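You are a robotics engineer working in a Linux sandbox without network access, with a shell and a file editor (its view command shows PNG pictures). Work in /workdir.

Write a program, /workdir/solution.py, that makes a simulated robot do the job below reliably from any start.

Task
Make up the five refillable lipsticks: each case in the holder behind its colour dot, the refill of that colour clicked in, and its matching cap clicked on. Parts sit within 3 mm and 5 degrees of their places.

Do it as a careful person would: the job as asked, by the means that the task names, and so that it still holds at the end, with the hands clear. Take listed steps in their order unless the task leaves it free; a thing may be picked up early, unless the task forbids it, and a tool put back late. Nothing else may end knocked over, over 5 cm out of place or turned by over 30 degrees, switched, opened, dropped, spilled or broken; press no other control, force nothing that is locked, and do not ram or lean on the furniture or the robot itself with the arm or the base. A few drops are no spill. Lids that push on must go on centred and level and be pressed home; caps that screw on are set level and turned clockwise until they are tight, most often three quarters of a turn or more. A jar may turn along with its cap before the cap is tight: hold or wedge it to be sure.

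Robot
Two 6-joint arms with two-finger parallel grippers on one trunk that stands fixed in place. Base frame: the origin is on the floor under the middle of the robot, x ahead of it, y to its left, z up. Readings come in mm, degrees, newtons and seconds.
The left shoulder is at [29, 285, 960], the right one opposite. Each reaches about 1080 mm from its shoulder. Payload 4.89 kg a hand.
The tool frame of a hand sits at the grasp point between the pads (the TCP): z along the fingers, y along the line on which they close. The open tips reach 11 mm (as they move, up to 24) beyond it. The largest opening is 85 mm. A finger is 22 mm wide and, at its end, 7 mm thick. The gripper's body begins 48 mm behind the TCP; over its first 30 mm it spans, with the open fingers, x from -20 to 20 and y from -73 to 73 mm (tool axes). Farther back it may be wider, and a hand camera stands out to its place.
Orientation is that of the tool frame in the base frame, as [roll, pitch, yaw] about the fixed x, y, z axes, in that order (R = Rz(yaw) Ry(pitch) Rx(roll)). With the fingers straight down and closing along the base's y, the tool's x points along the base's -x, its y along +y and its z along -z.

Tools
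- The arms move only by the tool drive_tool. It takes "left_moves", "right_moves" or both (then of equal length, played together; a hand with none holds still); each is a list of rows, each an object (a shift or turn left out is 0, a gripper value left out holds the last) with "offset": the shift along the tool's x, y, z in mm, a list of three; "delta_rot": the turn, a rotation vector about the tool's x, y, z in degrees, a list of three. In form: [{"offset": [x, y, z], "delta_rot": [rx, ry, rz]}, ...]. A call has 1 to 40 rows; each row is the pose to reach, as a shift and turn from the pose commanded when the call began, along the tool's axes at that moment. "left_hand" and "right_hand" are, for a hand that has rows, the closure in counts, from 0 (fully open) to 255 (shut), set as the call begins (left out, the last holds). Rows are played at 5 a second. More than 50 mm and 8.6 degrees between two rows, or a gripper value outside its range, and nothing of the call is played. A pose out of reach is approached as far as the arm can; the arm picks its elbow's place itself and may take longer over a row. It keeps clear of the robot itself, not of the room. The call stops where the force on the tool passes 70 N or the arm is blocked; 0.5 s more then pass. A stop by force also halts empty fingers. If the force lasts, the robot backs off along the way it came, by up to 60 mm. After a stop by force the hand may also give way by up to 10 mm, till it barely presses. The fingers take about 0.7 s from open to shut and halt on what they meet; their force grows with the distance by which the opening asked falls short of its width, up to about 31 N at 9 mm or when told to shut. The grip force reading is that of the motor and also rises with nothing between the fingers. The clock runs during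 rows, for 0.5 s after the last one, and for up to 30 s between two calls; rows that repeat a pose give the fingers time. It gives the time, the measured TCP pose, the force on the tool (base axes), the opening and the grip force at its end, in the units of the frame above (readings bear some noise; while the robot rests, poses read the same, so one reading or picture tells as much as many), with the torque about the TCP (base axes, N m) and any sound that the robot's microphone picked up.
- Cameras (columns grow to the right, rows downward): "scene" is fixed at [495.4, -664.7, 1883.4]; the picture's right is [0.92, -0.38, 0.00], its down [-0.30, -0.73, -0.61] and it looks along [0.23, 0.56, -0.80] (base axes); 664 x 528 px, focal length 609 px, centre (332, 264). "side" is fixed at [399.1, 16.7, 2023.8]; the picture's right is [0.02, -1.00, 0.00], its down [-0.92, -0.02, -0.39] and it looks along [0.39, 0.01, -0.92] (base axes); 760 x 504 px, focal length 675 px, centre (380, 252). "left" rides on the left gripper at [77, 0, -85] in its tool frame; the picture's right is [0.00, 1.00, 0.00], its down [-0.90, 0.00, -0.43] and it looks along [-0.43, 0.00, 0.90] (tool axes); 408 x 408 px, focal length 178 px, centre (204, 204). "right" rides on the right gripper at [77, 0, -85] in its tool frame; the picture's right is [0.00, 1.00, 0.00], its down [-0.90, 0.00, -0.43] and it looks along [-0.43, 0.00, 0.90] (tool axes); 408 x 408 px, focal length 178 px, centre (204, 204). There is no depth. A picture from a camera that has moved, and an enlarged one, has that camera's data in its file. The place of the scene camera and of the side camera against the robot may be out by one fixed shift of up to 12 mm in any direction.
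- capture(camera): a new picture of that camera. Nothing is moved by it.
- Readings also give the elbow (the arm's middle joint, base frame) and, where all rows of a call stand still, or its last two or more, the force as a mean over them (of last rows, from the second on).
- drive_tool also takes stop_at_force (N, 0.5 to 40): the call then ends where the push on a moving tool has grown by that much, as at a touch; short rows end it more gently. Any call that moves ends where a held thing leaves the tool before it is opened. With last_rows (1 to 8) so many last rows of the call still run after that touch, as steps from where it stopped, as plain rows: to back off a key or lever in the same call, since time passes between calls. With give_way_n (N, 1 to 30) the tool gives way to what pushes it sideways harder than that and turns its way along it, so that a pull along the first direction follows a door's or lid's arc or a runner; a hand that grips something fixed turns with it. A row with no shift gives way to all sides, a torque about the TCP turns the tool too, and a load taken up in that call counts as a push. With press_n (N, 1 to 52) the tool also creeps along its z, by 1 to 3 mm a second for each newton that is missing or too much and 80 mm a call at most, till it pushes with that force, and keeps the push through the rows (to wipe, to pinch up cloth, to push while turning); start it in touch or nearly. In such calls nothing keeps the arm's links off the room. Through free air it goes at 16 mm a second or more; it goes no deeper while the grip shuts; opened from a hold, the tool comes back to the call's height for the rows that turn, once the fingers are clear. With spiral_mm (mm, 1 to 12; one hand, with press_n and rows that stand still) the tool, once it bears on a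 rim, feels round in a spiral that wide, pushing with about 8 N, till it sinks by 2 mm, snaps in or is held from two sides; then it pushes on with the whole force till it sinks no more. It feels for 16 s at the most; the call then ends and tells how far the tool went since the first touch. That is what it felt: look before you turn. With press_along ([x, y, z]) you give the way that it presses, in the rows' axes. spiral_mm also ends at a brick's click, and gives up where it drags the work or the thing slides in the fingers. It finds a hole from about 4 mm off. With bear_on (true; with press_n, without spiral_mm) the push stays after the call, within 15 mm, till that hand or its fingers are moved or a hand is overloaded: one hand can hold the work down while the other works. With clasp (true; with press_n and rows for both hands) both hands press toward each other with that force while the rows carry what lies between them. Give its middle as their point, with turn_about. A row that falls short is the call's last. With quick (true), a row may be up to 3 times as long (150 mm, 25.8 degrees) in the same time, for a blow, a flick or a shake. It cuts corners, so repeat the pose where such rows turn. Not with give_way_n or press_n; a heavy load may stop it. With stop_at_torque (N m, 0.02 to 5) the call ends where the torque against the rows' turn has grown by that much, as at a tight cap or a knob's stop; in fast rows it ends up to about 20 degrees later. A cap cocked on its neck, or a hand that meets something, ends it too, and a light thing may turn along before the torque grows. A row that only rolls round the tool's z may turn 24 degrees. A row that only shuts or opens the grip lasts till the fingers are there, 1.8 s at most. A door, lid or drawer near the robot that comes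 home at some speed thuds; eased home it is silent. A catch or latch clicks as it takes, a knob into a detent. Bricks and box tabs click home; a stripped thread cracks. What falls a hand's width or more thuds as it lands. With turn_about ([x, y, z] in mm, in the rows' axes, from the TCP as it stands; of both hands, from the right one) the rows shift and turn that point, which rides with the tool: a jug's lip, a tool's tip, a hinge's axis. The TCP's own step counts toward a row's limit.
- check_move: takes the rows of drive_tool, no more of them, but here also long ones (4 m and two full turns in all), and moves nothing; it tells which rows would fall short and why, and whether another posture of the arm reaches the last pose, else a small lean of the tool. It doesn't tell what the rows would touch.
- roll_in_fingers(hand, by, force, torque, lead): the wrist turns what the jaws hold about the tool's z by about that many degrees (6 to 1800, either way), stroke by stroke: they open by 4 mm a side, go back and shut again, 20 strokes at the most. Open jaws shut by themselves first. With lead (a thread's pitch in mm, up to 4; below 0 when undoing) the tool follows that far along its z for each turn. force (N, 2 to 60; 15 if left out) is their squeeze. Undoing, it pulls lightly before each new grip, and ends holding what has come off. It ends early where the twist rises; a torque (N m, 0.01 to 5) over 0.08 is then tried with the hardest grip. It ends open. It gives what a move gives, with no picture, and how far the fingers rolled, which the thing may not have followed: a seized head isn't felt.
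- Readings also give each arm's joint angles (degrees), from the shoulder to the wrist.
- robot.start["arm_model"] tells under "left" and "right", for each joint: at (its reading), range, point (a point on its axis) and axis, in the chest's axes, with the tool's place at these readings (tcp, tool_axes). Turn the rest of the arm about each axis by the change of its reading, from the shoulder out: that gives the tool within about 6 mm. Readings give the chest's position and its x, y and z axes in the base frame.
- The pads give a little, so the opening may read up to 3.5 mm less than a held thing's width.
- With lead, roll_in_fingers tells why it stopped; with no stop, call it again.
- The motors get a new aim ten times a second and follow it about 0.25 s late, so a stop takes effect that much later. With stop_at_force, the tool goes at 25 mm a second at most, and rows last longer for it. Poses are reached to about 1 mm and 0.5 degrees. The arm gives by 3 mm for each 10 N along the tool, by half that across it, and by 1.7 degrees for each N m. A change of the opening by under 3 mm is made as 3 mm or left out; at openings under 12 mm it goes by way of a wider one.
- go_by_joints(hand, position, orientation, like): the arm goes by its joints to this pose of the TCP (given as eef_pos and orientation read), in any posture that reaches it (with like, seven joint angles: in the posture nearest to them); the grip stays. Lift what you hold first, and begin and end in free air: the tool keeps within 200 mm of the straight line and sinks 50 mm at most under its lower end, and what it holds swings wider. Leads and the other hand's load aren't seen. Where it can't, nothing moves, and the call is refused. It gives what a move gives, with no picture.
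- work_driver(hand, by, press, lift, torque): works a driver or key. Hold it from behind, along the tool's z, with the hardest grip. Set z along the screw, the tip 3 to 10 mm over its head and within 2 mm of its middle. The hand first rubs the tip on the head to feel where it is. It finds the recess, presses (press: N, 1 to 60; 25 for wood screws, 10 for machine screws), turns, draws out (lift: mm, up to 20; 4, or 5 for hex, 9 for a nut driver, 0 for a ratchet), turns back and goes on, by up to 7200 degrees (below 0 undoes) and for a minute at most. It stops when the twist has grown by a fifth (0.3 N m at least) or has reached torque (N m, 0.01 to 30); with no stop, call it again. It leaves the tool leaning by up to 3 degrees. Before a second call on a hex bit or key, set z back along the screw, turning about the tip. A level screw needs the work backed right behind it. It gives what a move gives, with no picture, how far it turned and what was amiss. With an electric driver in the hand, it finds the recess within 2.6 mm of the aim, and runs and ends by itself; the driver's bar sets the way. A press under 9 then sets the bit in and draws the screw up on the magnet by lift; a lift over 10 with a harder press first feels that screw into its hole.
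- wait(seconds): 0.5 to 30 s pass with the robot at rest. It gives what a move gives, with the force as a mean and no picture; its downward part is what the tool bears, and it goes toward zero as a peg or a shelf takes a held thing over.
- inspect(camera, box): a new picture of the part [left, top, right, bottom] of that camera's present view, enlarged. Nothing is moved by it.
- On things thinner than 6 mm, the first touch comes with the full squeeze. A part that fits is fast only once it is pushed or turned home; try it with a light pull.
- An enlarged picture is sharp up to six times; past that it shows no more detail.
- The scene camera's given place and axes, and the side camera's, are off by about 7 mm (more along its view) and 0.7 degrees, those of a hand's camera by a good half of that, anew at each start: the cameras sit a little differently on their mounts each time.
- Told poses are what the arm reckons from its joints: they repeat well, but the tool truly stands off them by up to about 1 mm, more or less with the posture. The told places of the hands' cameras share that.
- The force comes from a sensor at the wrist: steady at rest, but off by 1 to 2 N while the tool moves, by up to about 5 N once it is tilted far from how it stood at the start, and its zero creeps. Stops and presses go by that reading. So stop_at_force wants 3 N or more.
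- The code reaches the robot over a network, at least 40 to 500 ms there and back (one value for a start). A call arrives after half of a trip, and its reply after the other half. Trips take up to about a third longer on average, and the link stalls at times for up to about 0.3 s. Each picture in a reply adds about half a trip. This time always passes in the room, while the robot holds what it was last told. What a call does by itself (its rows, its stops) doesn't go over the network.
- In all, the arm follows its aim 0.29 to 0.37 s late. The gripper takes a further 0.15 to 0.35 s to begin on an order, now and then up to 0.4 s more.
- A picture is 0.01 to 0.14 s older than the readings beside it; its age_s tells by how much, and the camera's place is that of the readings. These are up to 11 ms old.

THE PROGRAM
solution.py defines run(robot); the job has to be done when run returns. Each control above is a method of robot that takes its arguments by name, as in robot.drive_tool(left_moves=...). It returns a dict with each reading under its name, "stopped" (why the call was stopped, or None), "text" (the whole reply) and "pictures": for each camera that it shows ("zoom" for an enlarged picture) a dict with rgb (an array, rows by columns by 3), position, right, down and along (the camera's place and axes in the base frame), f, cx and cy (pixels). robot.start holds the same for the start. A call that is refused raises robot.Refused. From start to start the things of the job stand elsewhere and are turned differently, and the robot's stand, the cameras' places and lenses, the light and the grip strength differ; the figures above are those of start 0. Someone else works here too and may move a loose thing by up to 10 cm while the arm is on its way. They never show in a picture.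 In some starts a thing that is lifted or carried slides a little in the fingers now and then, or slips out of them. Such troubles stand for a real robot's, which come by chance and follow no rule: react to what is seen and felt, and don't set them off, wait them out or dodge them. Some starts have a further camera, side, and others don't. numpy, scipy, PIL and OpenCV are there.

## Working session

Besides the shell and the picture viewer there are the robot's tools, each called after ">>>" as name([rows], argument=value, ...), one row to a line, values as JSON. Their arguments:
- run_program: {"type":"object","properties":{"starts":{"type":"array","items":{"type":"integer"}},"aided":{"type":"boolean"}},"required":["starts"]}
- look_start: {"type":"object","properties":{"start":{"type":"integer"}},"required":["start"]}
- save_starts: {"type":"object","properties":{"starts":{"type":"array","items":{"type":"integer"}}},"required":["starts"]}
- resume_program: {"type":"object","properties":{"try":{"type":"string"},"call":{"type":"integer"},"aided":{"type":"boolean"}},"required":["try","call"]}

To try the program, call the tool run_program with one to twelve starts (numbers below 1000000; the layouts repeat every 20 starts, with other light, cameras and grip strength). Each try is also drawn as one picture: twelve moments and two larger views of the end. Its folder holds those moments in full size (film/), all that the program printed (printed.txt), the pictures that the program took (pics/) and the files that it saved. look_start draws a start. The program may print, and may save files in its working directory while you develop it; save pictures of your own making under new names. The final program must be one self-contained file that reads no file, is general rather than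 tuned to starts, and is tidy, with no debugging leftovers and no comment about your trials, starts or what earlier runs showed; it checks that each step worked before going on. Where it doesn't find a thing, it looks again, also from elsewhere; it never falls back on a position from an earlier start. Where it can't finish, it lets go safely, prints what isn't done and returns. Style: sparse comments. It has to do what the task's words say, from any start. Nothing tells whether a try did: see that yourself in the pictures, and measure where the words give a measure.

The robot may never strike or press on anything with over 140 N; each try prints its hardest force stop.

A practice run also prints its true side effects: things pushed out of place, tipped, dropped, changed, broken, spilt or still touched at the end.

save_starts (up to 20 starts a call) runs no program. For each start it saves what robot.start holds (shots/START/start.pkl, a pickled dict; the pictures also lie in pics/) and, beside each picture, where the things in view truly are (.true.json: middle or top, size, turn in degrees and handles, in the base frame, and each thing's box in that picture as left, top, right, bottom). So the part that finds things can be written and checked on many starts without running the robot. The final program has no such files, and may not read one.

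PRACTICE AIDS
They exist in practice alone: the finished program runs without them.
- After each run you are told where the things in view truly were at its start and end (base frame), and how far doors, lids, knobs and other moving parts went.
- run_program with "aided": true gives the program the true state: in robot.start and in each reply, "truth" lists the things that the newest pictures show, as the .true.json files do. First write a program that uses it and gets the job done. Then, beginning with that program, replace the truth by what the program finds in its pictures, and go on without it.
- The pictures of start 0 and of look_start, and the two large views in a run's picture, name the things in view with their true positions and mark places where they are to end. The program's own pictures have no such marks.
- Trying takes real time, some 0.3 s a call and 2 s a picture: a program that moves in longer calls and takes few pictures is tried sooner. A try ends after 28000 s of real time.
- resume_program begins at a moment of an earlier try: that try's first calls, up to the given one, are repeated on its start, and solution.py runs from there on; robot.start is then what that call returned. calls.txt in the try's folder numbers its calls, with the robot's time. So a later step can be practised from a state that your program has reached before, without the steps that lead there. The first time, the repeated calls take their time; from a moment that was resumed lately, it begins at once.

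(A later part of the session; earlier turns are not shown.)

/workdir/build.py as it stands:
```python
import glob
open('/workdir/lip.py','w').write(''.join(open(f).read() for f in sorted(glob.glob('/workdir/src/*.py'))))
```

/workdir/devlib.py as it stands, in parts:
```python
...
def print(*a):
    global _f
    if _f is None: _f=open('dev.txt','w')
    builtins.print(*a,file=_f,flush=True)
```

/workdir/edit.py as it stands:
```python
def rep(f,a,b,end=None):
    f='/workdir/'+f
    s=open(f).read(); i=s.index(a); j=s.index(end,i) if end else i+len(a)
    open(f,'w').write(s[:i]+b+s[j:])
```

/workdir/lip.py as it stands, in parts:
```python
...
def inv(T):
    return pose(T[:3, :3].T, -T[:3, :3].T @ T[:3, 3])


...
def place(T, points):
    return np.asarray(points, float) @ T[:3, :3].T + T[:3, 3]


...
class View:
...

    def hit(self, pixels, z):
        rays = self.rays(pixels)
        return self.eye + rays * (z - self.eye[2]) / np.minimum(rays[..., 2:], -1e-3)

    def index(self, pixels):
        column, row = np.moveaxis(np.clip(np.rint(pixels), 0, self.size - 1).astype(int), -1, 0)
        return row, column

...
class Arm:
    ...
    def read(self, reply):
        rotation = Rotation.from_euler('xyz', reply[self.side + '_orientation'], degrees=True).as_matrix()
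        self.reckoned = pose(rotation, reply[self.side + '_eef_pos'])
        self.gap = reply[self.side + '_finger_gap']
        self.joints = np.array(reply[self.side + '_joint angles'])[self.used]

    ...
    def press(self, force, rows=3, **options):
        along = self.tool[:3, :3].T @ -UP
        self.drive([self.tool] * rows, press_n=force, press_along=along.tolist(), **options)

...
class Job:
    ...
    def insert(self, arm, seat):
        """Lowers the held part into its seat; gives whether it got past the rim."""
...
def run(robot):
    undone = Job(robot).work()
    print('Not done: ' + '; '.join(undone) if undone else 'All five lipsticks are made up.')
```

```bash
cd /workdir && cat src/e_scene.py src/f_plan.py
```

```text
# The scene

# Each colour as it looks from above, and on a side that mirrors the board; 1 is the board's green.
PALETTE = {'red': ((1.25, .3, .33), (.7, .38, .24)), 'pink': ((1.6, .85, 1.09), (.78, .44, .42)),
           'orange': ((1.65, .73, .36), (.92, .45, .22)), 'purple': ((.66, .35, .76), (.45, .3, .29)),
           'brown': ((.68, .42, .31), (.58, .42, .26))}


class Part:
    def __init__(self, kind, colour):
        self.kind, self.colour, self.model = kind, colour, MODELS[kind]
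        self.pose = self.last_seen = None
        self.fitted = self.clicked = False
        self.tries = self.searches = 0

    def lose(self, T):
        self.pose, self.fitted, self.last_seen = None, False, middle(self.kind, T)

    def __str__(self):
        return f'{self.colour} {self.kind}'


def ball(centre, radius):
    return centre + radius * np.vstack([np.eye(3), -np.eye(3)])


def middle(kind, T):
    return place(T, UP * LENGTH[kind] / 2)


def tints(views, model, T):
    """The colour of each well seen face, relative to the board's brightness, and how far that face looks up."""
    skin = model.skin[model.paint == COLOUR]
    points, normals = place(T, skin[:, :3]), skin[:, 3:6] @ T[:3, :3].T
    faces = np.abs(skin[:, 3:6]).argmax(1) * 2 + (skin[:, 3:6].sum(1) > 0)
    found = []
    for view in views:
        pixels, depth = view.project(points)
        seen = view.shows(pixels, depth) & ((unit(view.eye - points) * normals).sum(1) > .25)
        wood = view.rgb[..., 1][view.maps[WOOD] > .9]
        level = np.percentile(wood, 70) if len(wood) > 2000 else .7 * np.percentile(view.rgb[..., 1], 80)
        for face in np.unique(faces[seen]):
            samples = view.rgb[view.index(pixels[seen & (faces == face)])]
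            if len(samples) > 3:
                found.append(np.r_[np.median(samples, 0) / level, normals[seen & (faces == face), 2].mean()])
    return np.reshape(found, (-1, 4))


def colour_costs(samples):
    """How badly each colour of the palette explains the samples, given any shade and glare."""
    side, shade, glare = grid(np.linspace(0, 1.2, 9), np.linspace(-1.2, .4, 17), np.r_[0, np.geomspace(.004, 1, 14)]).T[..., None]
    rgb, upward = samples[:, :3], samples[:, 3:] > .5
    oddness = 4 * shade.T ** 2 + np.where(upward, 4 * np.sqrt(glare.T) + 4 * side.T, 25 * np.sqrt(glare.T))
    costs = []
    for top, flank in PALETTE.values():
        looks = ((np.exp(shade) * np.power(top, 1 - side) * np.power(flank, side)) ** 2.2 + glare) ** (1 / 2.2)
        error = np.linalg.norm(rgb[:, None] - looks, axis=-1) / (.025 * rgb.max(1, keepdims=True) + .005)
        costs.append(np.log1p((error ** 2 + oddness).min(1)).mean() if len(samples) else 2.)
    return np.array(costs)


def attitudes(kind):
    """The ways a part can rest, as poses about its middle, each with the height of that middle."""
    centred = shift(z=-LENGTH[kind] / 2)
    ends = [0] if kind == 'refill' else [0, 180]
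    ways = [(LENGTH[kind] / 2, [turn(z=a) @ turn(y=end) @ centred for a in range(0, 1 if kind == 'refill' else 90, 10)])
            for end in ends]
    return ways + [(WIDTH[kind] / 2, [turn(z=a) @ turn(y=90) @ centred for a in range(0, 360, 10)])]


RESTING, SEATED = (3, 3, .3, .2, .2, 8), (1.5, 1.5, .5, 1, 1, 2)
LEAST_MERIT = 9


def judge(views, kind, T, freedom=RESTING):
    """Fits a part to the views; gives the weight of the evidence for it, per view, and its pose."""
    T, support = align(views, MODELS[kind], T, freedom)
    good, seen = np.ravel(paint_score(views, MODELS[kind], [T]))
    coloured = paint_score(views, MODELS[kind], [T], only=COLOUR)[0].item()
    edges, paint = (support - .35).sum(), (good - .4 * seen) / 15
    return min(edges + paint, 3 * edges, coloured / 2) / len(views), T


def track(view, part, hold):
    """The pose in the tool frame of a held part; only plain evidence counts as a slide or a swing between the pads."""
    view.depth, fits = view.fingers, []
    pad, axes = view.tool @ shift(z=TIP - 8), turn(z=yaw_of(view.tool @ DOWN))[:3, :3]
    for sag, swing in product((0, -3, 3, 6, 9, 12, 15), (0, -5, 5, -12, 12, -20, 20)):
        guess = shift(z=-sag) @ pad @ turn(y=swing) @ inv(pad) @ view.tool @ hold
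        T, support = align([view], part.model, guess, (.3, .7, 3, .4, 4 if swing else .5, .4), axes)
        fits.append(((support - .35).sum() - 3 * bool(sag) - 12 * bool(swing), inv(view.tool) @ T))
    merit, seen = max(fits, key=lambda fit: fit[0])
    slide, swing = middle(part.kind, seen) - middle(part.kind, hold), rotvec(seen @ inv(hold))[1]
    trace('track', str(part), fits[0][0], merit, slide, swing)
    if merit < 2:
        return hold
    if abs(swing) > 3:
        return seen
    return shift(*(slide if np.hypot(slide[0], slide[2]) > 1.5 else slide * [0, 1, 0])) @ hold


def overlap(kind, T, other_kind, U):
    core = place(T, np.linspace(4, LENGTH[kind] - 4, 8)[:, None] * UP)
    return min(solid.distance(core).min() for solid in MODELS[other_kind].at(U)) < 3


class Scene:
    """Where the kit and its parts are, as far as is known."""

    def __init__(self, board):
        self.board, self.holder = board, board @ shift(z=HOLDER_HEIGHT)
        self.pockets = {}
        self.parts = {(kind, colour): Part(kind, colour) for kind in KINDS for colour in PALETTE}

    @property
    def table(self):
        return self.board[2, 3] - BOARD_THICKNESS

    def furniture(self):
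        table = Solid.prism(square(400, 900), -60, -BOARD_THICKNESS).at(self.board)
        return [table] + MODELS['board'].at(self.board) + MODELS['holder'].at(self.holder)

    def part_solids(self, but=()):
        return [solid for part in self.parts.values() if part.pose is not None and part not in but
                for solid in part.model.at(part.pose)]

    def ground(self, points):
        top = self.table
        for solid in self.furniture()[1:]:
            over = solid.distance(points * [1, 1, 0] + solid.middle * UP) < 0
            top = np.where(over, np.maximum(top, solid.high[2]), top)
        return top

    def seat(self, part):
        return self.holder @ shift(POCKET_X, self.pockets[part.colour], SEAT[part.kind])

    def stack(self, colour):
        return [self.parts[kind, colour] for kind in KINDS]

    def cover(self, view, but=()):
        """Tells the view what may hide the parts in `but`."""
        view.depth = np.minimum(view.fingers, view.render(self.furniture()[2:] + self.part_solids(but)))

    def locate_holder(self, view, spread, level=False):
        """The holder's pose as this view alone has it, or None; with level, its height is taken as known."""
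        T, model = self.holder, MODELS['holder']
        view.depth = np.minimum(view.fingers, view.render(self.part_solids()))
        while spread > 1:
            near = np.linspace(-spread, spread, 2 * min(int(spread / 3) + 2, 12) + 1)
            poses = [T @ turn(z=a * spread) for a in (-.2, -.1, 0, .1, .2)]
            T = best_pose([view], model, poses, grid(near, near, [0] if level else [-spread / 2, 0, spread / 2]))[0]
            spread /= 4
        guesses = [self.holder] + [T @ shift(y=y) for y in ([0] if level else POCKET_Y)]
        T, support = max((align([view], model, guess, (3, 3, .5 if level else 5, .3, .3, 2)) for guess in guesses),
                         key=lambda fit: (fit[1] - .35).sum())
        fill = best_pose([view], model, [T], np.zeros((1, 3)))[2]
        trace('holder', (T - self.holder)[:3, 3], yaw_of(T) - yaw_of(self.holder), support.mean(), len(support), fill)
        return T if support.mean() > .45 and fill > .6 else None

    def move_holder(self, T):
        T = shift(T[0, 3], T[1, 3], self.holder[2, 3]) @ turn(z=yaw_of(T))
        for part in self.parts.values():
            if part.fitted:
                part.pose = T @ inv(self.holder) @ part.pose
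        self.holder = T

    def follow_holder(self, view):
        """Takes up a small shift of the holder; gives whether the view shows it near its known place."""
        T = self.locate_holder(view, 8, level=True)
        if T is not None:
            self.move_holder(T)
        return T is not None

    def clearance(self, points, obstacles):
        low, high = points.min(0) - 25, points.max(0) + 25
        near = [solid for solid in obstacles if (solid.high > low).all() and (solid.low < high).all()]
        return min((solid.distance(points).min() for solid in near), default=25)

    def hand_clearance(self, tool, gap, obstacles):
        """Least distance from the hand to the obstacles and to the shelf of other things behind the board."""
        local = gripper_points(round(gap))
        x, y, z = place(inv(self.board) @ tool, local[local[:, 2] < -45]).T
        clutter = np.minimum(np.maximum(105 - x, z - 55), np.maximum(np.minimum(165 - x, 520 - np.abs(y)), z - 150))
        return min(self.clearance(place(tool, local), obstacles), clutter.min() + 10)

    def refind(self, view, part, freedom=RESTING):
        """The pose of a part that is about where it was thought to be, or None."""
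        self.cover(view, [part])
        merit, T = max((judge([view], part.kind, shift(x, y) @ part.pose, freedom)
                        for x, y in ((0, 0), (3, 0), (-3, 0), (0, 3), (0, -3))), key=lambda fit: fit[0])
        trace('refind', str(part), merit, (T - part.pose)[:3, 3], rotvec(T @ inv(part.pose)))
        return T if merit > LEAST_MERIT else None

    def shows_seated(self, view, part):
        part.pose = self.seat(part)
        seen = self.refind(view, part, SEATED)
        return seen is not None and tilt_of(seen) < 5 and np.linalg.norm(middle(part.kind, seen) - middle(part.kind, part.pose)) < 4.5

    def guesses(self, views, centre, radius, kinds):
        """Resting poses that may fit what the views show near the centre."""
        sweep = Sweep(views, centre, radius)
        spots = sweep.inner(sweep.spots)
        ground = self.ground(spots)
        x, y, _ = np.moveaxis(place(inv(self.board), spots), -1, 0)
        within = (x < 170) & (np.linalg.norm((spots - centre)[..., :2], axis=-1) < 1.2 * radius)
        for kind in kinds:
            for (height, poses), floor in product(attitudes(kind), np.unique(ground)):
                feet = [floor]
                if height > HALF + 1 and floor > self.board[2, 3] + 1:
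                    feet.append(floor + SEAT[kind] if floor > self.holder[2, 3] - 1 else self.board[2, 3])
                for foot in feet:
                    placed = [shift(z=foot + height) @ T for T in poses]
                    for T in sweep.peaks(MODELS[kind], placed, within & (ground == floor), 8):
                        yield kind, T

    def detect(self, views, centre, radius):
        """Finds the loose parts near the centre; gives (kind, pose, colour costs, merit) for each."""
        dots = [Solid.prism(circle(8, DOT_X, y), -1, .5).at(self.holder) for y in POCKET_Y]
        for view in views:
            self.cover(view)
            view.depth[np.isfinite(view.render(dots + self.part_solids()))] = 0
        kinds = [kind for kind in KINDS if not all(self.parts[kind, colour].fitted for colour in PALETTE)]
        queue = [(*judge(views, kind, T), kind) for kind, T in self.guesses(views, centre, radius, kinds)]
        found = []
        while queue:
            queue.sort(key=lambda guess: guess[0])
            _, T, kind = queue.pop()
            merit, T = judge(views, kind, T)
            if merit < LEAST_MERIT or any(overlap(kind, T, *other[:2]) for other in found):
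                continue
            if queue and merit < .9 * queue[-1][0]:
                queue.append((merit, T, kind))
                continue
            found.append((kind, T, colour_costs(tints(views, MODELS[kind], T)), merit))
            for view in views:
                view.depth[np.isfinite(view.render(MODELS[kind].at(T)))] = 0
        return found

    def take_stock(self, views, centre, radius):
        for part in self.parts.values():
            if not part.fitted and part.pose is not None and np.linalg.norm((part.pose[:3, 3] - centre)[:2]) < radius:
                part.lose(part.pose)
        found = self.detect(views, centre, radius)
        for kind in KINDS:
            sightings = [(T, costs - min(merit, 25) / 10) for k, T, costs, merit in found if k == kind]
            loose = [(k, part) for k, colour in enumerate(PALETTE) if not (part := self.parts[kind, colour]).fitted]
            table = np.reshape([[costs[k] + .5 * (part.pose is not None) for k, part in loose] for _, costs in sightings],
                               (len(sightings), len(loose)))
            for row, column in zip(*linear_sum_assignment(table)):
                (T, costs), (k, part) = sightings[row], loose[column]
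                trace('found', str(part), middle(kind, T).round(1), round(tilt_of(T)), costs[k], np.delete(costs, k).min() - costs[k])
                if costs[k] < costs.min() + .7:
                    part.pose = T


# Planning

TIPS_AT = {'case': 20, 'refill': 31, 'cap': 24}  # how far from a part's foot the finger tips hold it
MOST_LEAN = {'case': 21, 'refill': 36, 'cap': 21}  # of the hand, while it fits a part
HOVER = 55


@cache
def grasps(kind):
    """Tool poses in a part's frame, each with a cost for a poor hold."""
    rolls = range(0, 360, 15 if kind == 'refill' else 90)
    pitches = [0] + [sign * pitch for pitch in (10, 20, 28, 35, 45, 55, 90, 135) for sign in (1, -1)]
    return [(turn(z=roll) @ shift(z=TIPS_AT[kind]) @ turn(y=pitch) @ DOWN @ shift(z=deeper - TIP),
             3 * abs(deeper - min(abs(pitch) / 10, 6)))
            for roll, pitch, deeper in product(rolls, pitches, (-3, 0, 3, 6)) if deeper <= abs(pitch) / 7]


def heading(arm, point):
    way = point - arm.base
    return np.degrees(np.arctan2(way[1], way[0]))


def strain(arm, tool):
    """Grows as the hand leans, turns its camera away from the robot, or works far from its shoulder."""
    away = abs(wrap(yaw_of(tool @ DOWN) - heading(arm, tool[:3, 3]) / 3))
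    return lean_of(tool) + away / 8 + np.linalg.norm(tool[:3, 3] - arm.base) / 40


class Planner:
    """Finds the next carry for a part: to its seat, or to a spot where it can be taken a better way."""

    def __init__(self, scene, arms, part):
        self.scene, self.arms, self.part = scene, arms, part
        self.obstacles = scene.furniture() + scene.part_solids([part])
        self.checked = {}

    def crowding(self, arm, tool):
        """A cost for the lack of room at the pose and above it, and the opening to use there."""
        key = arm, tool.round(2).tobytes()
        if key not in self.checked:
            self.checked[key] = np.inf, None
            if all(arm.solve(shift(z=z) @ tool, self.scene.table) is not None for z in (HOVER + 12, 0)):
                for margin, extra in ((12, 0), (7, 8)):
                    gap = WIDTH[self.part.kind] + margin
                    room = min(self.scene.hand_clearance(shift(z=z) @ tool, gap, self.obstacles) for z in (0, 20, 45))
                    if room > 1.5:
                        self.checked[key] = min(self.checked[key], (extra + 10 * max(0, 4 - room), gap))
                    if room > 4:
                        break
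        return self.checked[key]

    def carry(self, start, targets, most_lean=56):
        """The best (arm, grasp, target) that takes the part from the start to one of the (target, cost), or None."""
        options = []
        for grasp, poor in grasps(self.part.kind):
            tool = start @ grasp
            if abs(tool[2, 1]) < .15 and lean_of(tool) < 56:
                for target, extra in targets:
                    end = target @ grasp
                    if abs(end[2, 1]) < .15 and lean_of(end) < most_lean:
                        options += [(poor + extra + strain(arm, tool) + 1.2 * strain(arm, end), arm, grasp, target)
                                    for arm in self.arms]
        best, least = None, np.inf
        for cost, arm, grasp, target in sorted(options, key=lambda option: option[0]):
            for T in (start, target):
                if cost < least:
                    cost += self.crowding(arm, T @ grasp)[0]
            if cost < least:
                best, least = (arm, grasp, target), cost
        return best

    def direct(self, start):
        seat = self.scene.seat(self.part)
        loose = [part for part in self.scene.parts.values() if part.pose is not None and not part.fitted]
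        if any(overlap(self.part.kind, seat, part.kind, part.pose) for part in loose if part is not self.part):
            return None
        if self.part.kind == 'refill':
            seats = [(shift(*seat[:3, 3]) @ turn(z=yaw_of(start) + a), 60 * (a != 0)) for a in range(0, 360, 30)]
        else:
            seats = [(seat @ turn(z=a), 0) for a in range(0, 360, 90)]
        return self.carry(start, seats, MOST_LEAN[self.part.kind])

    def spots(self, near):
        """Free places on the board, the handiest first."""
        scene, seat = self.scene, self.scene.seat(self.part)[:3, 3]
        spots = place(scene.board, np.vstack([grid([-62], np.arange(-90, 331, 60), [0]), grid([-10], [190, 250, 310], [0])]))
        free = [spot for spot in spots if scene.clearance(ball(spot + 16 * UP, 10), self.obstacles[2:]) > 20]
        return sorted(free, key=lambda spot: np.linalg.norm(spot - near) + 1.5 * np.linalg.norm(spot - seat))[:6]

    def standing(self, spot, turned=0):
        yaw = yaw_of(self.scene.holder) + turned
        return [(shift(*spot) @ turn(z=yaw + a), 0) for a in range(0, 360, 30 if self.part.kind == 'refill' else 90)]

    def lying(self, spot, yaw):
        kind = self.part.kind
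        T = shift(*spot + UP * WIDTH[kind] / 2) @ turn(z=yaw) @ turn(y=90) @ shift(z=-LENGTH[kind] / 2)
        clear = self.scene.clearance(place(T, self.part.model.edges[:, :3]), self.obstacles[2:]) > 8
        return [(T @ turn(z=a), 0) for a in range(0, 360, 90) if clear]

    def staged(self, start):
        spots = self.spots(start[:3, 3])
        useful = [targets for spot in spots if self.direct((targets := self.standing(spot))[0][0])]
        for targets in useful:
            if step := self.carry(start, targets):
                return step
        for spot, yaw in product(spots, (180, 150, 210, 120, 240, 90, 270)):
            targets = self.lying(spot, yaw)
            if targets and any(self.carry(targets[0][0], onward) for onward in useful[:2]):
                if step := self.carry(start, targets):
                    return step
        return None

    def resting_place(self, arm):
        """Where the arm can put down what it holds, as it holds it."""
        options = []
        for rank, spot in enumerate(self.spots(arm.tool[:3, 3])):
            targets = [T for turned in (0, 30, 60) for T, _ in self.standing(spot, turned)]
            targets += [T for yaw in range(0, 360, 30) for T, _ in self.lying(spot, yaw)]
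            options += [(strain(arm, T @ inv(arm.hold)) + 3 * rank, T) for T in targets]
        for _, T in sorted(options, key=lambda option: option[0])[:60]:
            if self.crowding(arm, T @ inv(arm.hold))[1]:
                return T
        return None
```

```bash
cd /workdir && cat src/g_job.py; cat edit.py lg.sh
```

```text
# The job

ENTRY = {'case': 15, 'refill': 22, 'cap': 24}  # how far above its seat a part meets the rim that it has to pass
CLEAR_OF = {'case': 15, 'refill': 22, 'cap': 44}  # and how far above it the part is free of all
MOST_TRIES, MOST_SEARCHES = 8, 9


class Job:
    def __init__(self, robot):
        self.robot = robot
        self.arms = [Arm(robot, side) for side in HANDS]
        self.scene = None

    def travel(self, arm, goal, gap=None):
        for other in self.arms:
            if other is not arm and np.linalg.norm((other.tool - other.parking)[:3, 3]) > 20:
                self.follow(other, other.parking)
        self.follow(arm, goal, gap)

    def follow(self, arm, goal, gap=None):
        """Goes to the goal over whatever stands between, no higher than it has to."""
        scene, start, width = self.scene, arm.tool, max(arm.gap, gap or 0)
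        obstacles = scene.furniture() + scene.part_solids([arm.load])

        def free(tool):
            load = arm.load and place(shift(z=-10) @ tool @ arm.hold, arm.load.model.edges[::3, :3])
            return scene.hand_clearance(tool, width, obstacles) > 10 and (load is None or scene.clearance(load, obstacles) > 8)

        for height in min(start[2, 3], goal[2, 3]) + np.arange(0, 200, 10):
            ends = [shift(z=max(0, height - T[2, 3])) @ T for T in (start, goal)]
            if all(map(free, ends[:1] + arm.line(*ends, step=20))):
                break
        stops = [T for T, end in zip(ends, (start, goal)) if T[2, 3] > end[2, 3]] + [goal]
        if stopped := arm.go(*stops, gap=gap, step=30 if arm.load else 45):
            raise Retry(stopped)

    def look_from(self, arm, target, radius, yaw, lean, slant, distance):
        """Looks at the target from about that side; the pose is drawn toward the shoulder till it is in reach."""
        tool = arm.view_pose(target, yaw, lean, slant, distance)
        inward = unit((arm.base - tool[:3, 3]) * [1, 1, 0])
        obstacles = self.scene.furniture() + self.scene.part_solids()
        while self.scene.hand_clearance(tool, OPEN, obstacles) < 20:
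            tool = shift(z=10) @ tool
        for back in range(0, 151, 25):
            goal = shift(*back * inward) @ tool
            if arm.solve(shift(z=20) @ goal, self.scene.table) is not None:
                self.travel(arm, goal, None if arm.load else OPEN)
                return arm.look(ball(target, radius))
        return None

    def nearest_arm(self, point):
        return min(self.arms, key=lambda arm: np.linalg.norm(arm.base - point))

    def find_kit(self):
        pictures = list(self.robot.start['pictures'].values())
        for _ in range(3):
            board = find_board([View(picture, grey_balance(picture['rgb'])) for picture in pictures])
            if board is not None:
                self.scene = Scene(board)
                return
            for arm in self.arms:
                arm.go(arm.parking @ turn(y=20), gap=OPEN)
            pictures = [self.robot.capture(camera=name)['pictures'][name] for name in ('scene',) + HANDS]
        raise Retry('the kit was not found')

    def find_holder(self, arm, spread):
        scene = self.scene
        for yaw, distance in ((0, 300), (35, 340), (-35, 380)):
            view = self.look_from(arm, scene.holder[:3, 3], 220, yaw, 25, 13, distance)
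            holder = view and scene.locate_holder(view, spread)
            if holder is not None:
                return shift(*holder[:3, 3]) @ turn(z=yaw_of(holder))
            spread = 110
        raise Retry('the holder was not found')

    def calibrate(self, arm):
        """Finds how the hand's camera really sits, from several views of the holder; gives the holder's pose."""
        scene, sightings = self.scene, []
        side = np.sign(arm.base[1])
        marks = MODELS['holder'].edges[::15, :3]
        for yaw, lean, slant in ((0, 35, 15), (0, 0, 5), (60, 0, 10), (130, 0, 10), (120, -25, 10), (0, -10, 10),
                                 (-60, 0, 10), (-70, 25, 15), (60, 25, 15)):
            if len(sightings) >= 7:
                break
            view = self.look_from(arm, place(scene.holder, (0, 25 * side, 0)), 125, yaw * side, lean, slant, 195)
            holder = view and scene.locate_holder(view, 24)
            if holder is not None:
                seen = marks[view.shows(*view.project(place(holder, marks)))]
                sightings.append((view, seen, unit(place(inv(view.camera) @ holder, seen))))
        if len(sightings) < 4:
            raise Retry('the holder was not seen well enough')

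        def unpack(x):
            return shift(*x[:3]) @ turn(*x[3:6]), shift(*x[6:9]) @ turn(z=x[9])

        def misfit(x):
            fix, holder = unpack(x)
            errors = [200 * (unit(place(inv(view.told @ fix) @ holder, seen)) - rays) for view, seen, rays in sightings]
            return np.r_[np.vstack(errors).ravel(), x[:3] / 5, x[3:6] * 2]

        guess = np.r_[np.zeros(6), scene.holder[:3, 3], yaw_of(scene.holder)]
        fit = least_squares(misfit, guess, loss='soft_l1', f_scale=.4)
        trace('calibrate', arm.side, fit.x, fit.fun.std(), len(sightings))
        if np.median(np.abs(fit.fun)) > .6:
            raise Retry('the views of the holder disagree')
        arm.fix, holder = unpack(fit.x)
        views = [view for view, *_ in sightings]
        wood = np.vstack([view.rgb[(view.maps[WOOD] > .5) & (view.raw.max(-1) < 250) & (view.raw.min(-1) > 50)] for view in views])
        arm.cast = arm.cast * np.median(wood / wood[:, 1:2], 0) / WOOD_TINT
        for view in views:
            view.camera = view.told @ arm.fix
            view.balance(arm.cast)
        return holder, views

    def read_dots(self, views):
        dot = Model(2.5).patch(circle(6), 0, UP, COLOUR)
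        samples = [tints(views, dot, self.scene.holder @ shift(DOT_X, y)) for y in POCKET_Y]
        trace('dots', samples)
        _, colours = linear_sum_assignment([colour_costs(s) for s in samples])
        self.scene.pockets = {list(PALETTE)[k]: y for k, y in zip(colours, POCKET_Y)}

    def set_up(self):
        self.find_kit()
        scene = self.scene
        first, second = sorted(self.arms, key=lambda arm: np.linalg.norm(arm.base - scene.holder[:3, 3]))
        for arm in self.arms:
            self.follow(arm, arm.parking, OPEN)
        scene.holder = self.find_holder(first, 48)
        scene.board = scene.holder @ shift(z=-HOLDER_HEIGHT)
        scene.holder, views = self.calibrate(first)
        scene.board = scene.holder @ shift(z=-HOLDER_HEIGHT)
        self.read_dots(views)
        holder, _ = self.calibrate(second)
        second.offset = shift(*(scene.holder - holder)[:3, 3])

    def survey(self, centre, turned=0):
        """Looks over the area about the centre and takes stock of the loose parts in it."""
        arm = self.nearest_arm(centre)
        views = [self.look_from(arm, centre, 175, heading(arm, centre) / 2 + turned + yaw, lean, slant, 260)
                 for yaw, lean, slant in ((35, 25, 13), (0, 0, 8), (-35, 25, 13))]
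        trace('views', views)
        if any(views):
            self.scene.take_stock([view for view in views if view], centre, 170)

    def search(self, part):
        """Looks for a part where it was last seen, then farther and farther away."""
        scene, side = self.scene, -1 if part.kind == 'refill' else 1
        areas = place(scene.board, [(0, 265 * side, 20), (0, 0, 20), (0, -265 * side, 20),
                                    (-200, 0, 0), (-200, 280, 0), (-200, -280, 0), (0, 450 * side, 0)])
        near = areas[0] if part.last_seen is None else np.r_[part.last_seen[:2], areas[0, 2]]
        areas = [near, near] + sorted(areas, key=lambda area: np.linalg.norm(area - near))
        part.searches += 1
        self.survey(areas[part.searches - 1], turned=0 if part.searches == 1 else 40 * (-1) ** part.searches)
        if part.pose is not None:
            part.searches = 0

    def pick(self, arm, part, grasp, gap):
        self.travel(arm, shift(z=HOVER) @ part.pose @ grasp, gap)
        seen = self.scene.refind(arm.look(ball(middle(part.kind, part.pose), 45)), part)
        if seen is None:
            part.lose(part.pose)
            raise Retry(f'the {part} is no longer where it was')
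        if part.kind == 'refill' and tilt_of(seen) < 10:
            seen[:3, :3] = part.pose[:3, :3]
        part.pose, tool = seen, seen @ grasp
        arm.go(shift(z=HOVER - 12) @ tool)
        if arm.lower(tool) > 4:
            part.lose(seen)
            raise Retry(f'the fingers met something on their way to the {part}')
        arm.grip(SHUT)
        trace('gripped', str(part), arm.gap, (arm.tool - tool)[:3, 3])
        if abs(arm.gap - WIDTH[part.kind]) > 2.5:
            arm.grip(gap)
            part.lose(seen)
            raise Retry(f'the {part} was not gripped')
        slack = (inv(tool) @ arm.tool)[:3, 3]
        arm.load, arm.hold, part.pose = part, shift(-slack[0], 0, -slack[2]) @ inv(grasp), None

    def aim(self, arm, target, seated):
        """Hovers with the held part over the target and sights both; gives the tool pose that joins them."""
        scene, part = self.scene, arm.load
        on_holder = inv(scene.holder) @ target
        for _ in range(4):
            self.travel(arm, shift(z=22 + CLEAR_OF[part.kind] * seated) @ target @ inv(arm.hold))
            view = arm.look(np.vstack([ball(middle(part.kind, arm.tool @ arm.hold), 40), ball(target[:3, 3] + 15 * UP, 60)]))
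            trace('inhand', arm, view, part)
            before, arm.hold = arm.hold, track(view, part, arm.hold)
            view.fingers = np.minimum(view.fingers, view.render(part.model.at(view.tool @ arm.hold)))
            found = not seated or scene.follow_holder(view)
            if not found:
                scene.move_holder(self.find_holder(arm, 110))
            if seated:
                target = scene.holder @ on_holder
            tool = target @ inv(arm.hold)
            slid, swung = np.linalg.norm((arm.hold - before)[[0, 2], 3]) > 1, tilt_of(inv(before) @ arm.hold) > 1
            if (slid or swung) and Planner(scene, self.arms, part).crowding(arm, tool)[1] is None:
                break
            if found and not swung:
                return tool
        raise Retry(f'the {part} could not be lined up')

    def insert(self, arm, seat):
        """Lowers the held part into its seat; gives whether it got past the rim."""
        kind = arm.load.kind
        tool = self.aim(arm, seat, True)
        arm.go(shift(z=CLEAR_OF[kind] + 6) @ tool)
        arm.heard = ''
        short = arm.lower(shift(z=-2) @ tool) - 2
        trace('lowered', kind, short, (arm.tool - tool)[:2, 3])
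        if abs(short - ENTRY[kind]) < 6:
            arm.press(8, spiral_mm=3)
            short = (arm.tool - tool)[2, 3]
            trace('spiral', kind, short, (arm.tool - tool)[:2, 3])
        if short > ENTRY[kind] - 6:
            arm.rise(CLEAR_OF[kind] + 22 - short)
            return False
        return True

    def press_home(self, arm):
        part = arm.load
        if part.kind == 'case':
            return arm.press(6)
        for force in (18, 20, 24):
            if 'snap' not in arm.heard:
                before = arm.tool
                arm.press(force, rows=5)
                trace('pressed', force, arm.heard, (arm.tool - before)[:3, 3])
        part.clicked |= 'snap' in arm.heard

    def let_go(self, arm):
        part, arm.load = arm.load, None
        part.pose = arm.tool @ arm.hold
        gap = Planner(self.scene, self.arms, part).crowding(arm, shift(z=2) @ arm.tool)[1]
        arm.grip(gap or WIDTH[part.kind] + 7)
        trace('opened', (arm.tool @ arm.hold - part.pose)[:3, 3])
        arm.rise(HOVER)

    def set_down(self, arm, target):
        part = arm.load
        tool = self.aim(arm, target, False)
        arm.go(shift(z=8) @ tool)
        short = arm.lower(shift(z=-4) @ tool, 3.5) - 4
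        trace('set down', str(part), short)
        self.let_go(arm)
        part.pose = target
        if short > 4:
            part.lose(target)

    def move(self, planner, arm, grasp, target):
        scene, part = self.scene, planner.part
        seat, start = scene.seat(part), part.pose
        trace('MOVE', str(part), arm.side, 'lean', round(lean_of(start @ grasp)), round(lean_of(target @ grasp)), 'yaw', round(yaw_of(start @ grasp @ DOWN)), round(yaw_of(target @ grasp @ DOWN)), 'to', target[:3, 3].round(), round(tilt_of(target)))
        part.tries += 1
        self.pick(arm, part, grasp, planner.crowding(arm, start @ grasp)[1])
        arm.heard = ''
        if np.linalg.norm((start - seat)[:3, 3]) > 4:
            arm.rise(max(scene.ground(start[:3, 3]) - start[2, 3], 0) + 25)
            if np.linalg.norm((target - seat)[:3, 3]) > 1:
                return self.set_down(arm, target)
            relative = inv(scene.holder) @ target
            if not any(self.insert(arm, scene.holder @ relative) for _ in range(3)):
                raise Retry(f'the {part} did not go in')
        self.press_home(arm)
        self.let_go(arm)
        part.pose, part.fitted = scene.seat(part), True
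        view = arm.look(ball(middle(part.kind, part.pose), 60))
        if not (scene.follow_holder(view) and scene.shows_seated(view, part)):
            self.check([part.colour])
        if part.fitted and part.kind != 'case' and not part.clicked:
            part.fitted = False
            raise Retry(f'the {part} did not click')
        for upper in scene.stack(part.colour):
            if part.fitted and upper.clicked:
                upper.pose, upper.fitted = scene.seat(upper), True

    def advance(self, parts):
        for part in parts:
            if part.pose is None:
                return self.search(part)
        planners = [Planner(self.scene, self.arms, part) for part in sorted(parts, key=lambda part: tilt_of(part.pose) > 20)]
        for plan, planner in product((Planner.direct, Planner.staged), planners):
            if step := plan(planner, planner.part.pose):
                return self.move(planner, *step)
        for part in parts:
            part.tries += MOST_TRIES // 2
            part.lose(part.pose)
        raise Retry('no way was found to take the remaining parts')

    def free_hands(self):
        """Puts down whatever is held, gently, and lifts the hands out of the work."""
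        for arm in self.arms:
            with suppress(Retry):
                if arm.load and (target := Planner(self.scene, self.arms, arm.load).resting_place(arm)) is not None:
                    self.travel(arm, shift(z=25) @ target @ inv(arm.hold))
            with suppress(Retry):
                if part := arm.load:
                    arm.lower(shift(z=self.scene.table + TIP - arm.tool[2, 3]) @ arm.tool, 3.5)
                    self.let_go(arm)
                    part.lose(part.pose)
            with suppress(Retry):
                if arm.tool[2, 3] < self.scene.board[2, 3] + 130:
                    arm.rise(HOVER)

    def pending(self, kind):
        parts = self.scene.parts
        return [part for part in parts.values() if part.kind == kind and not part.fitted
                and part.tries < MOST_TRIES and part.searches < MOST_SEARCHES
                and all(parts[earlier, part.colour].fitted for earlier in KINDS[:KINDS.index(kind)])]

    def check(self, colours):
        """Looks at the topmost fitted part of each colour, and gives up those that are not in their seats."""
        scene = self.scene
        arm = self.nearest_arm(scene.holder[:3, 3])
        scene.move_holder(self.find_holder(arm, 24))
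        doubtful = [fitted[-1] for colour in colours if (fitted := [part for part in scene.stack(colour) if part.fitted])]
        for yaw in (0, 30, -30):
            if doubtful and (view := self.look_from(arm, scene.holder[:3, 3] + 35 * UP, 130, yaw, 25, 15, 210)):
                scene.follow_holder(view)
                doubtful = [part for part in doubtful if not scene.shows_seated(view, part)]
        for top in doubtful:
            print(f'The {top} is not in its seat.')
            for part in scene.stack(top.colour):
                if part is top or part.fitted and top.clicked:
                    part.lose(part.pose)

    def attempt(self, step, *arguments):
        try:
            step(*arguments)
        except Retry as trouble:
            print('Trouble:', trouble)
            if self.scene:
                self.free_hands()
            return False
        return True

    def work(self):
        if not any(self.attempt(self.set_up) for _ in range(3)):
            return ['the kit could not be located']
        for y in (-265, 265):
            self.attempt(self.survey, place(self.scene.board, (0, y, 20)))
        for _ in range(3):
            for kind in KINDS:
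                while parts := self.pending(kind):
                    if not self.attempt(self.advance, parts) and kind != 'case':
                        self.attempt(self.check, PALETTE)
            self.attempt(self.check, PALETTE)
            if not any(map(self.pending, KINDS)):
                break
        for arm in self.arms:
            self.attempt(self.follow, arm, arm.parking, OPEN)
        return [f'the {part} is not fitted' for part in self.scene.parts.values() if not part.fitted]


def trace(*what):
    pass


def run(robot):
    undone = Job(robot).work()
    print('Not done: ' + '; '.join(undone) if undone else 'All five lipsticks are made up.')
def rep(f,a,b,end=None):
    f='/workdir/'+f
    s=open(f).read(); i=s.index(a); j=s.index(end,i) if end else i+len(a)
    open(f,'w').write(s[:i]+b+s[j:])
#!/bin/bash
# lg.sh run from to
awk -F'[][ ]' -v a=$2 -v b=$3 '$2>=a && $2<=b' /workdir/runs/$1/dev.txt | sed 's/lipstick //; s/   */ /g' | cut -c1-140
```

```bash
cd /workdir && cat > final.py <<'EOF'
"""lip.py -> solution.py without the trace calls."""
import ast, re, subprocess, sys
subprocess.run([sys.executable, '/workdir/build.py'])
src = open('/workdir/lip.py').read()
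lines = src.split('\n'); drop = set()
for node in ast.walk(ast.parse(src)):
    if isinstance(node, ast.Expr) and isinstance(node.value, ast.Call) and getattr(node.value.func, 'id', '') == 'trace':
        drop |= set(range(node.lineno - 1, node.end_lineno))
    if isinstance(node, ast.FunctionDef) and node.name == 'trace':
        drop |= set(range(node.lineno - 1, node.end_lineno + 2))
out = '\n'.join(l for k, l in enumerate(lines) if k not in drop and not l.rstrip().endswith('# dev'))
assert 'trace' not in out
compile(out, 'solution.py', 'exec')
open('/workdir/solution.py', 'w').write(out)
tree = ast.parse(out)
names = [n.id for n in ast.walk(tree) if isinstance(n, ast.Name) and isinstance(n.ctx, ast.Load)] + [n.attr for n in ast.walk(tree) if isinstance(n, ast.Attribute) and isinstance(n.ctx, ast.Load)]
for n in ast.walk(tree):
    if isinstance(n, (ast.FunctionDef, ast.ClassDef)) and n.name not in names and not n.name.startswith('__') and n.name != 'run': print('unused def', n.name)
    if isinstance(n, ast.FunctionDef):
        loads = {m.id for m in ast.walk(n) if isinstance(m, ast.Name) and isinstance(m.ctx, ast.Load)}
        for m in ast.walk(n):
            if isinstance(m, ast.Name) and isinstance(m.ctx, ast.Store) and m.id not in loads and m.id != '_': print('unused local', n.name, m.id)
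            if isinstance(m, ast.arg) and m.arg not in loads and m.arg not in ('self', 'cls'): print('unused arg', n.name, m.arg)
    if isinstance(n, (ast.Name, ast.Attribute)) and isinstance(n.ctx, ast.Store) and (getattr(n, 'id', None) or n.attr) not in names + ['_']: print('unused', getattr(n, 'id', None) or n.attr)
print(len(out.split('\n')), 'lines; longest', max(map(len, out.split('\n'))))
EOF
python3 - <<'EOF'
import sys; sys.path.insert(0,'/workdir')
from edit import rep
rep('src/g_job.py', """                before = arm.tool
                arm.press(force, rows=5)""", """                before = arm.tool  # dev
                arm.press(force, rows=5)""")
EOF
python3 final.py
```

```text
unused def hit
unused local guesses y
1364 lines; longest 134
```

```bash
cd /workdir && grep -n "\.hit(" *.py src/*.py | head; python3 - <<'EOF'
import sys; sys.path.insert(0,'/workdir')
from edit import rep
rep('src/c_view.py', "    def hit(self, pixels, z):", "", end="    def index(self")
rep('src/e_scene.py', """        x, y, _ = np.moveaxis(place(inv(self.board), spots), -1, 0)
        within = (x < 170) &""", """        within = (place(inv(self.board), spots)[..., 0] < 170) &""")
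EOF
python3 final.py; cp solution.py v/sol016.py; cp lip.py v/lip016.py
```

```text
1359 lines; longest 134
```

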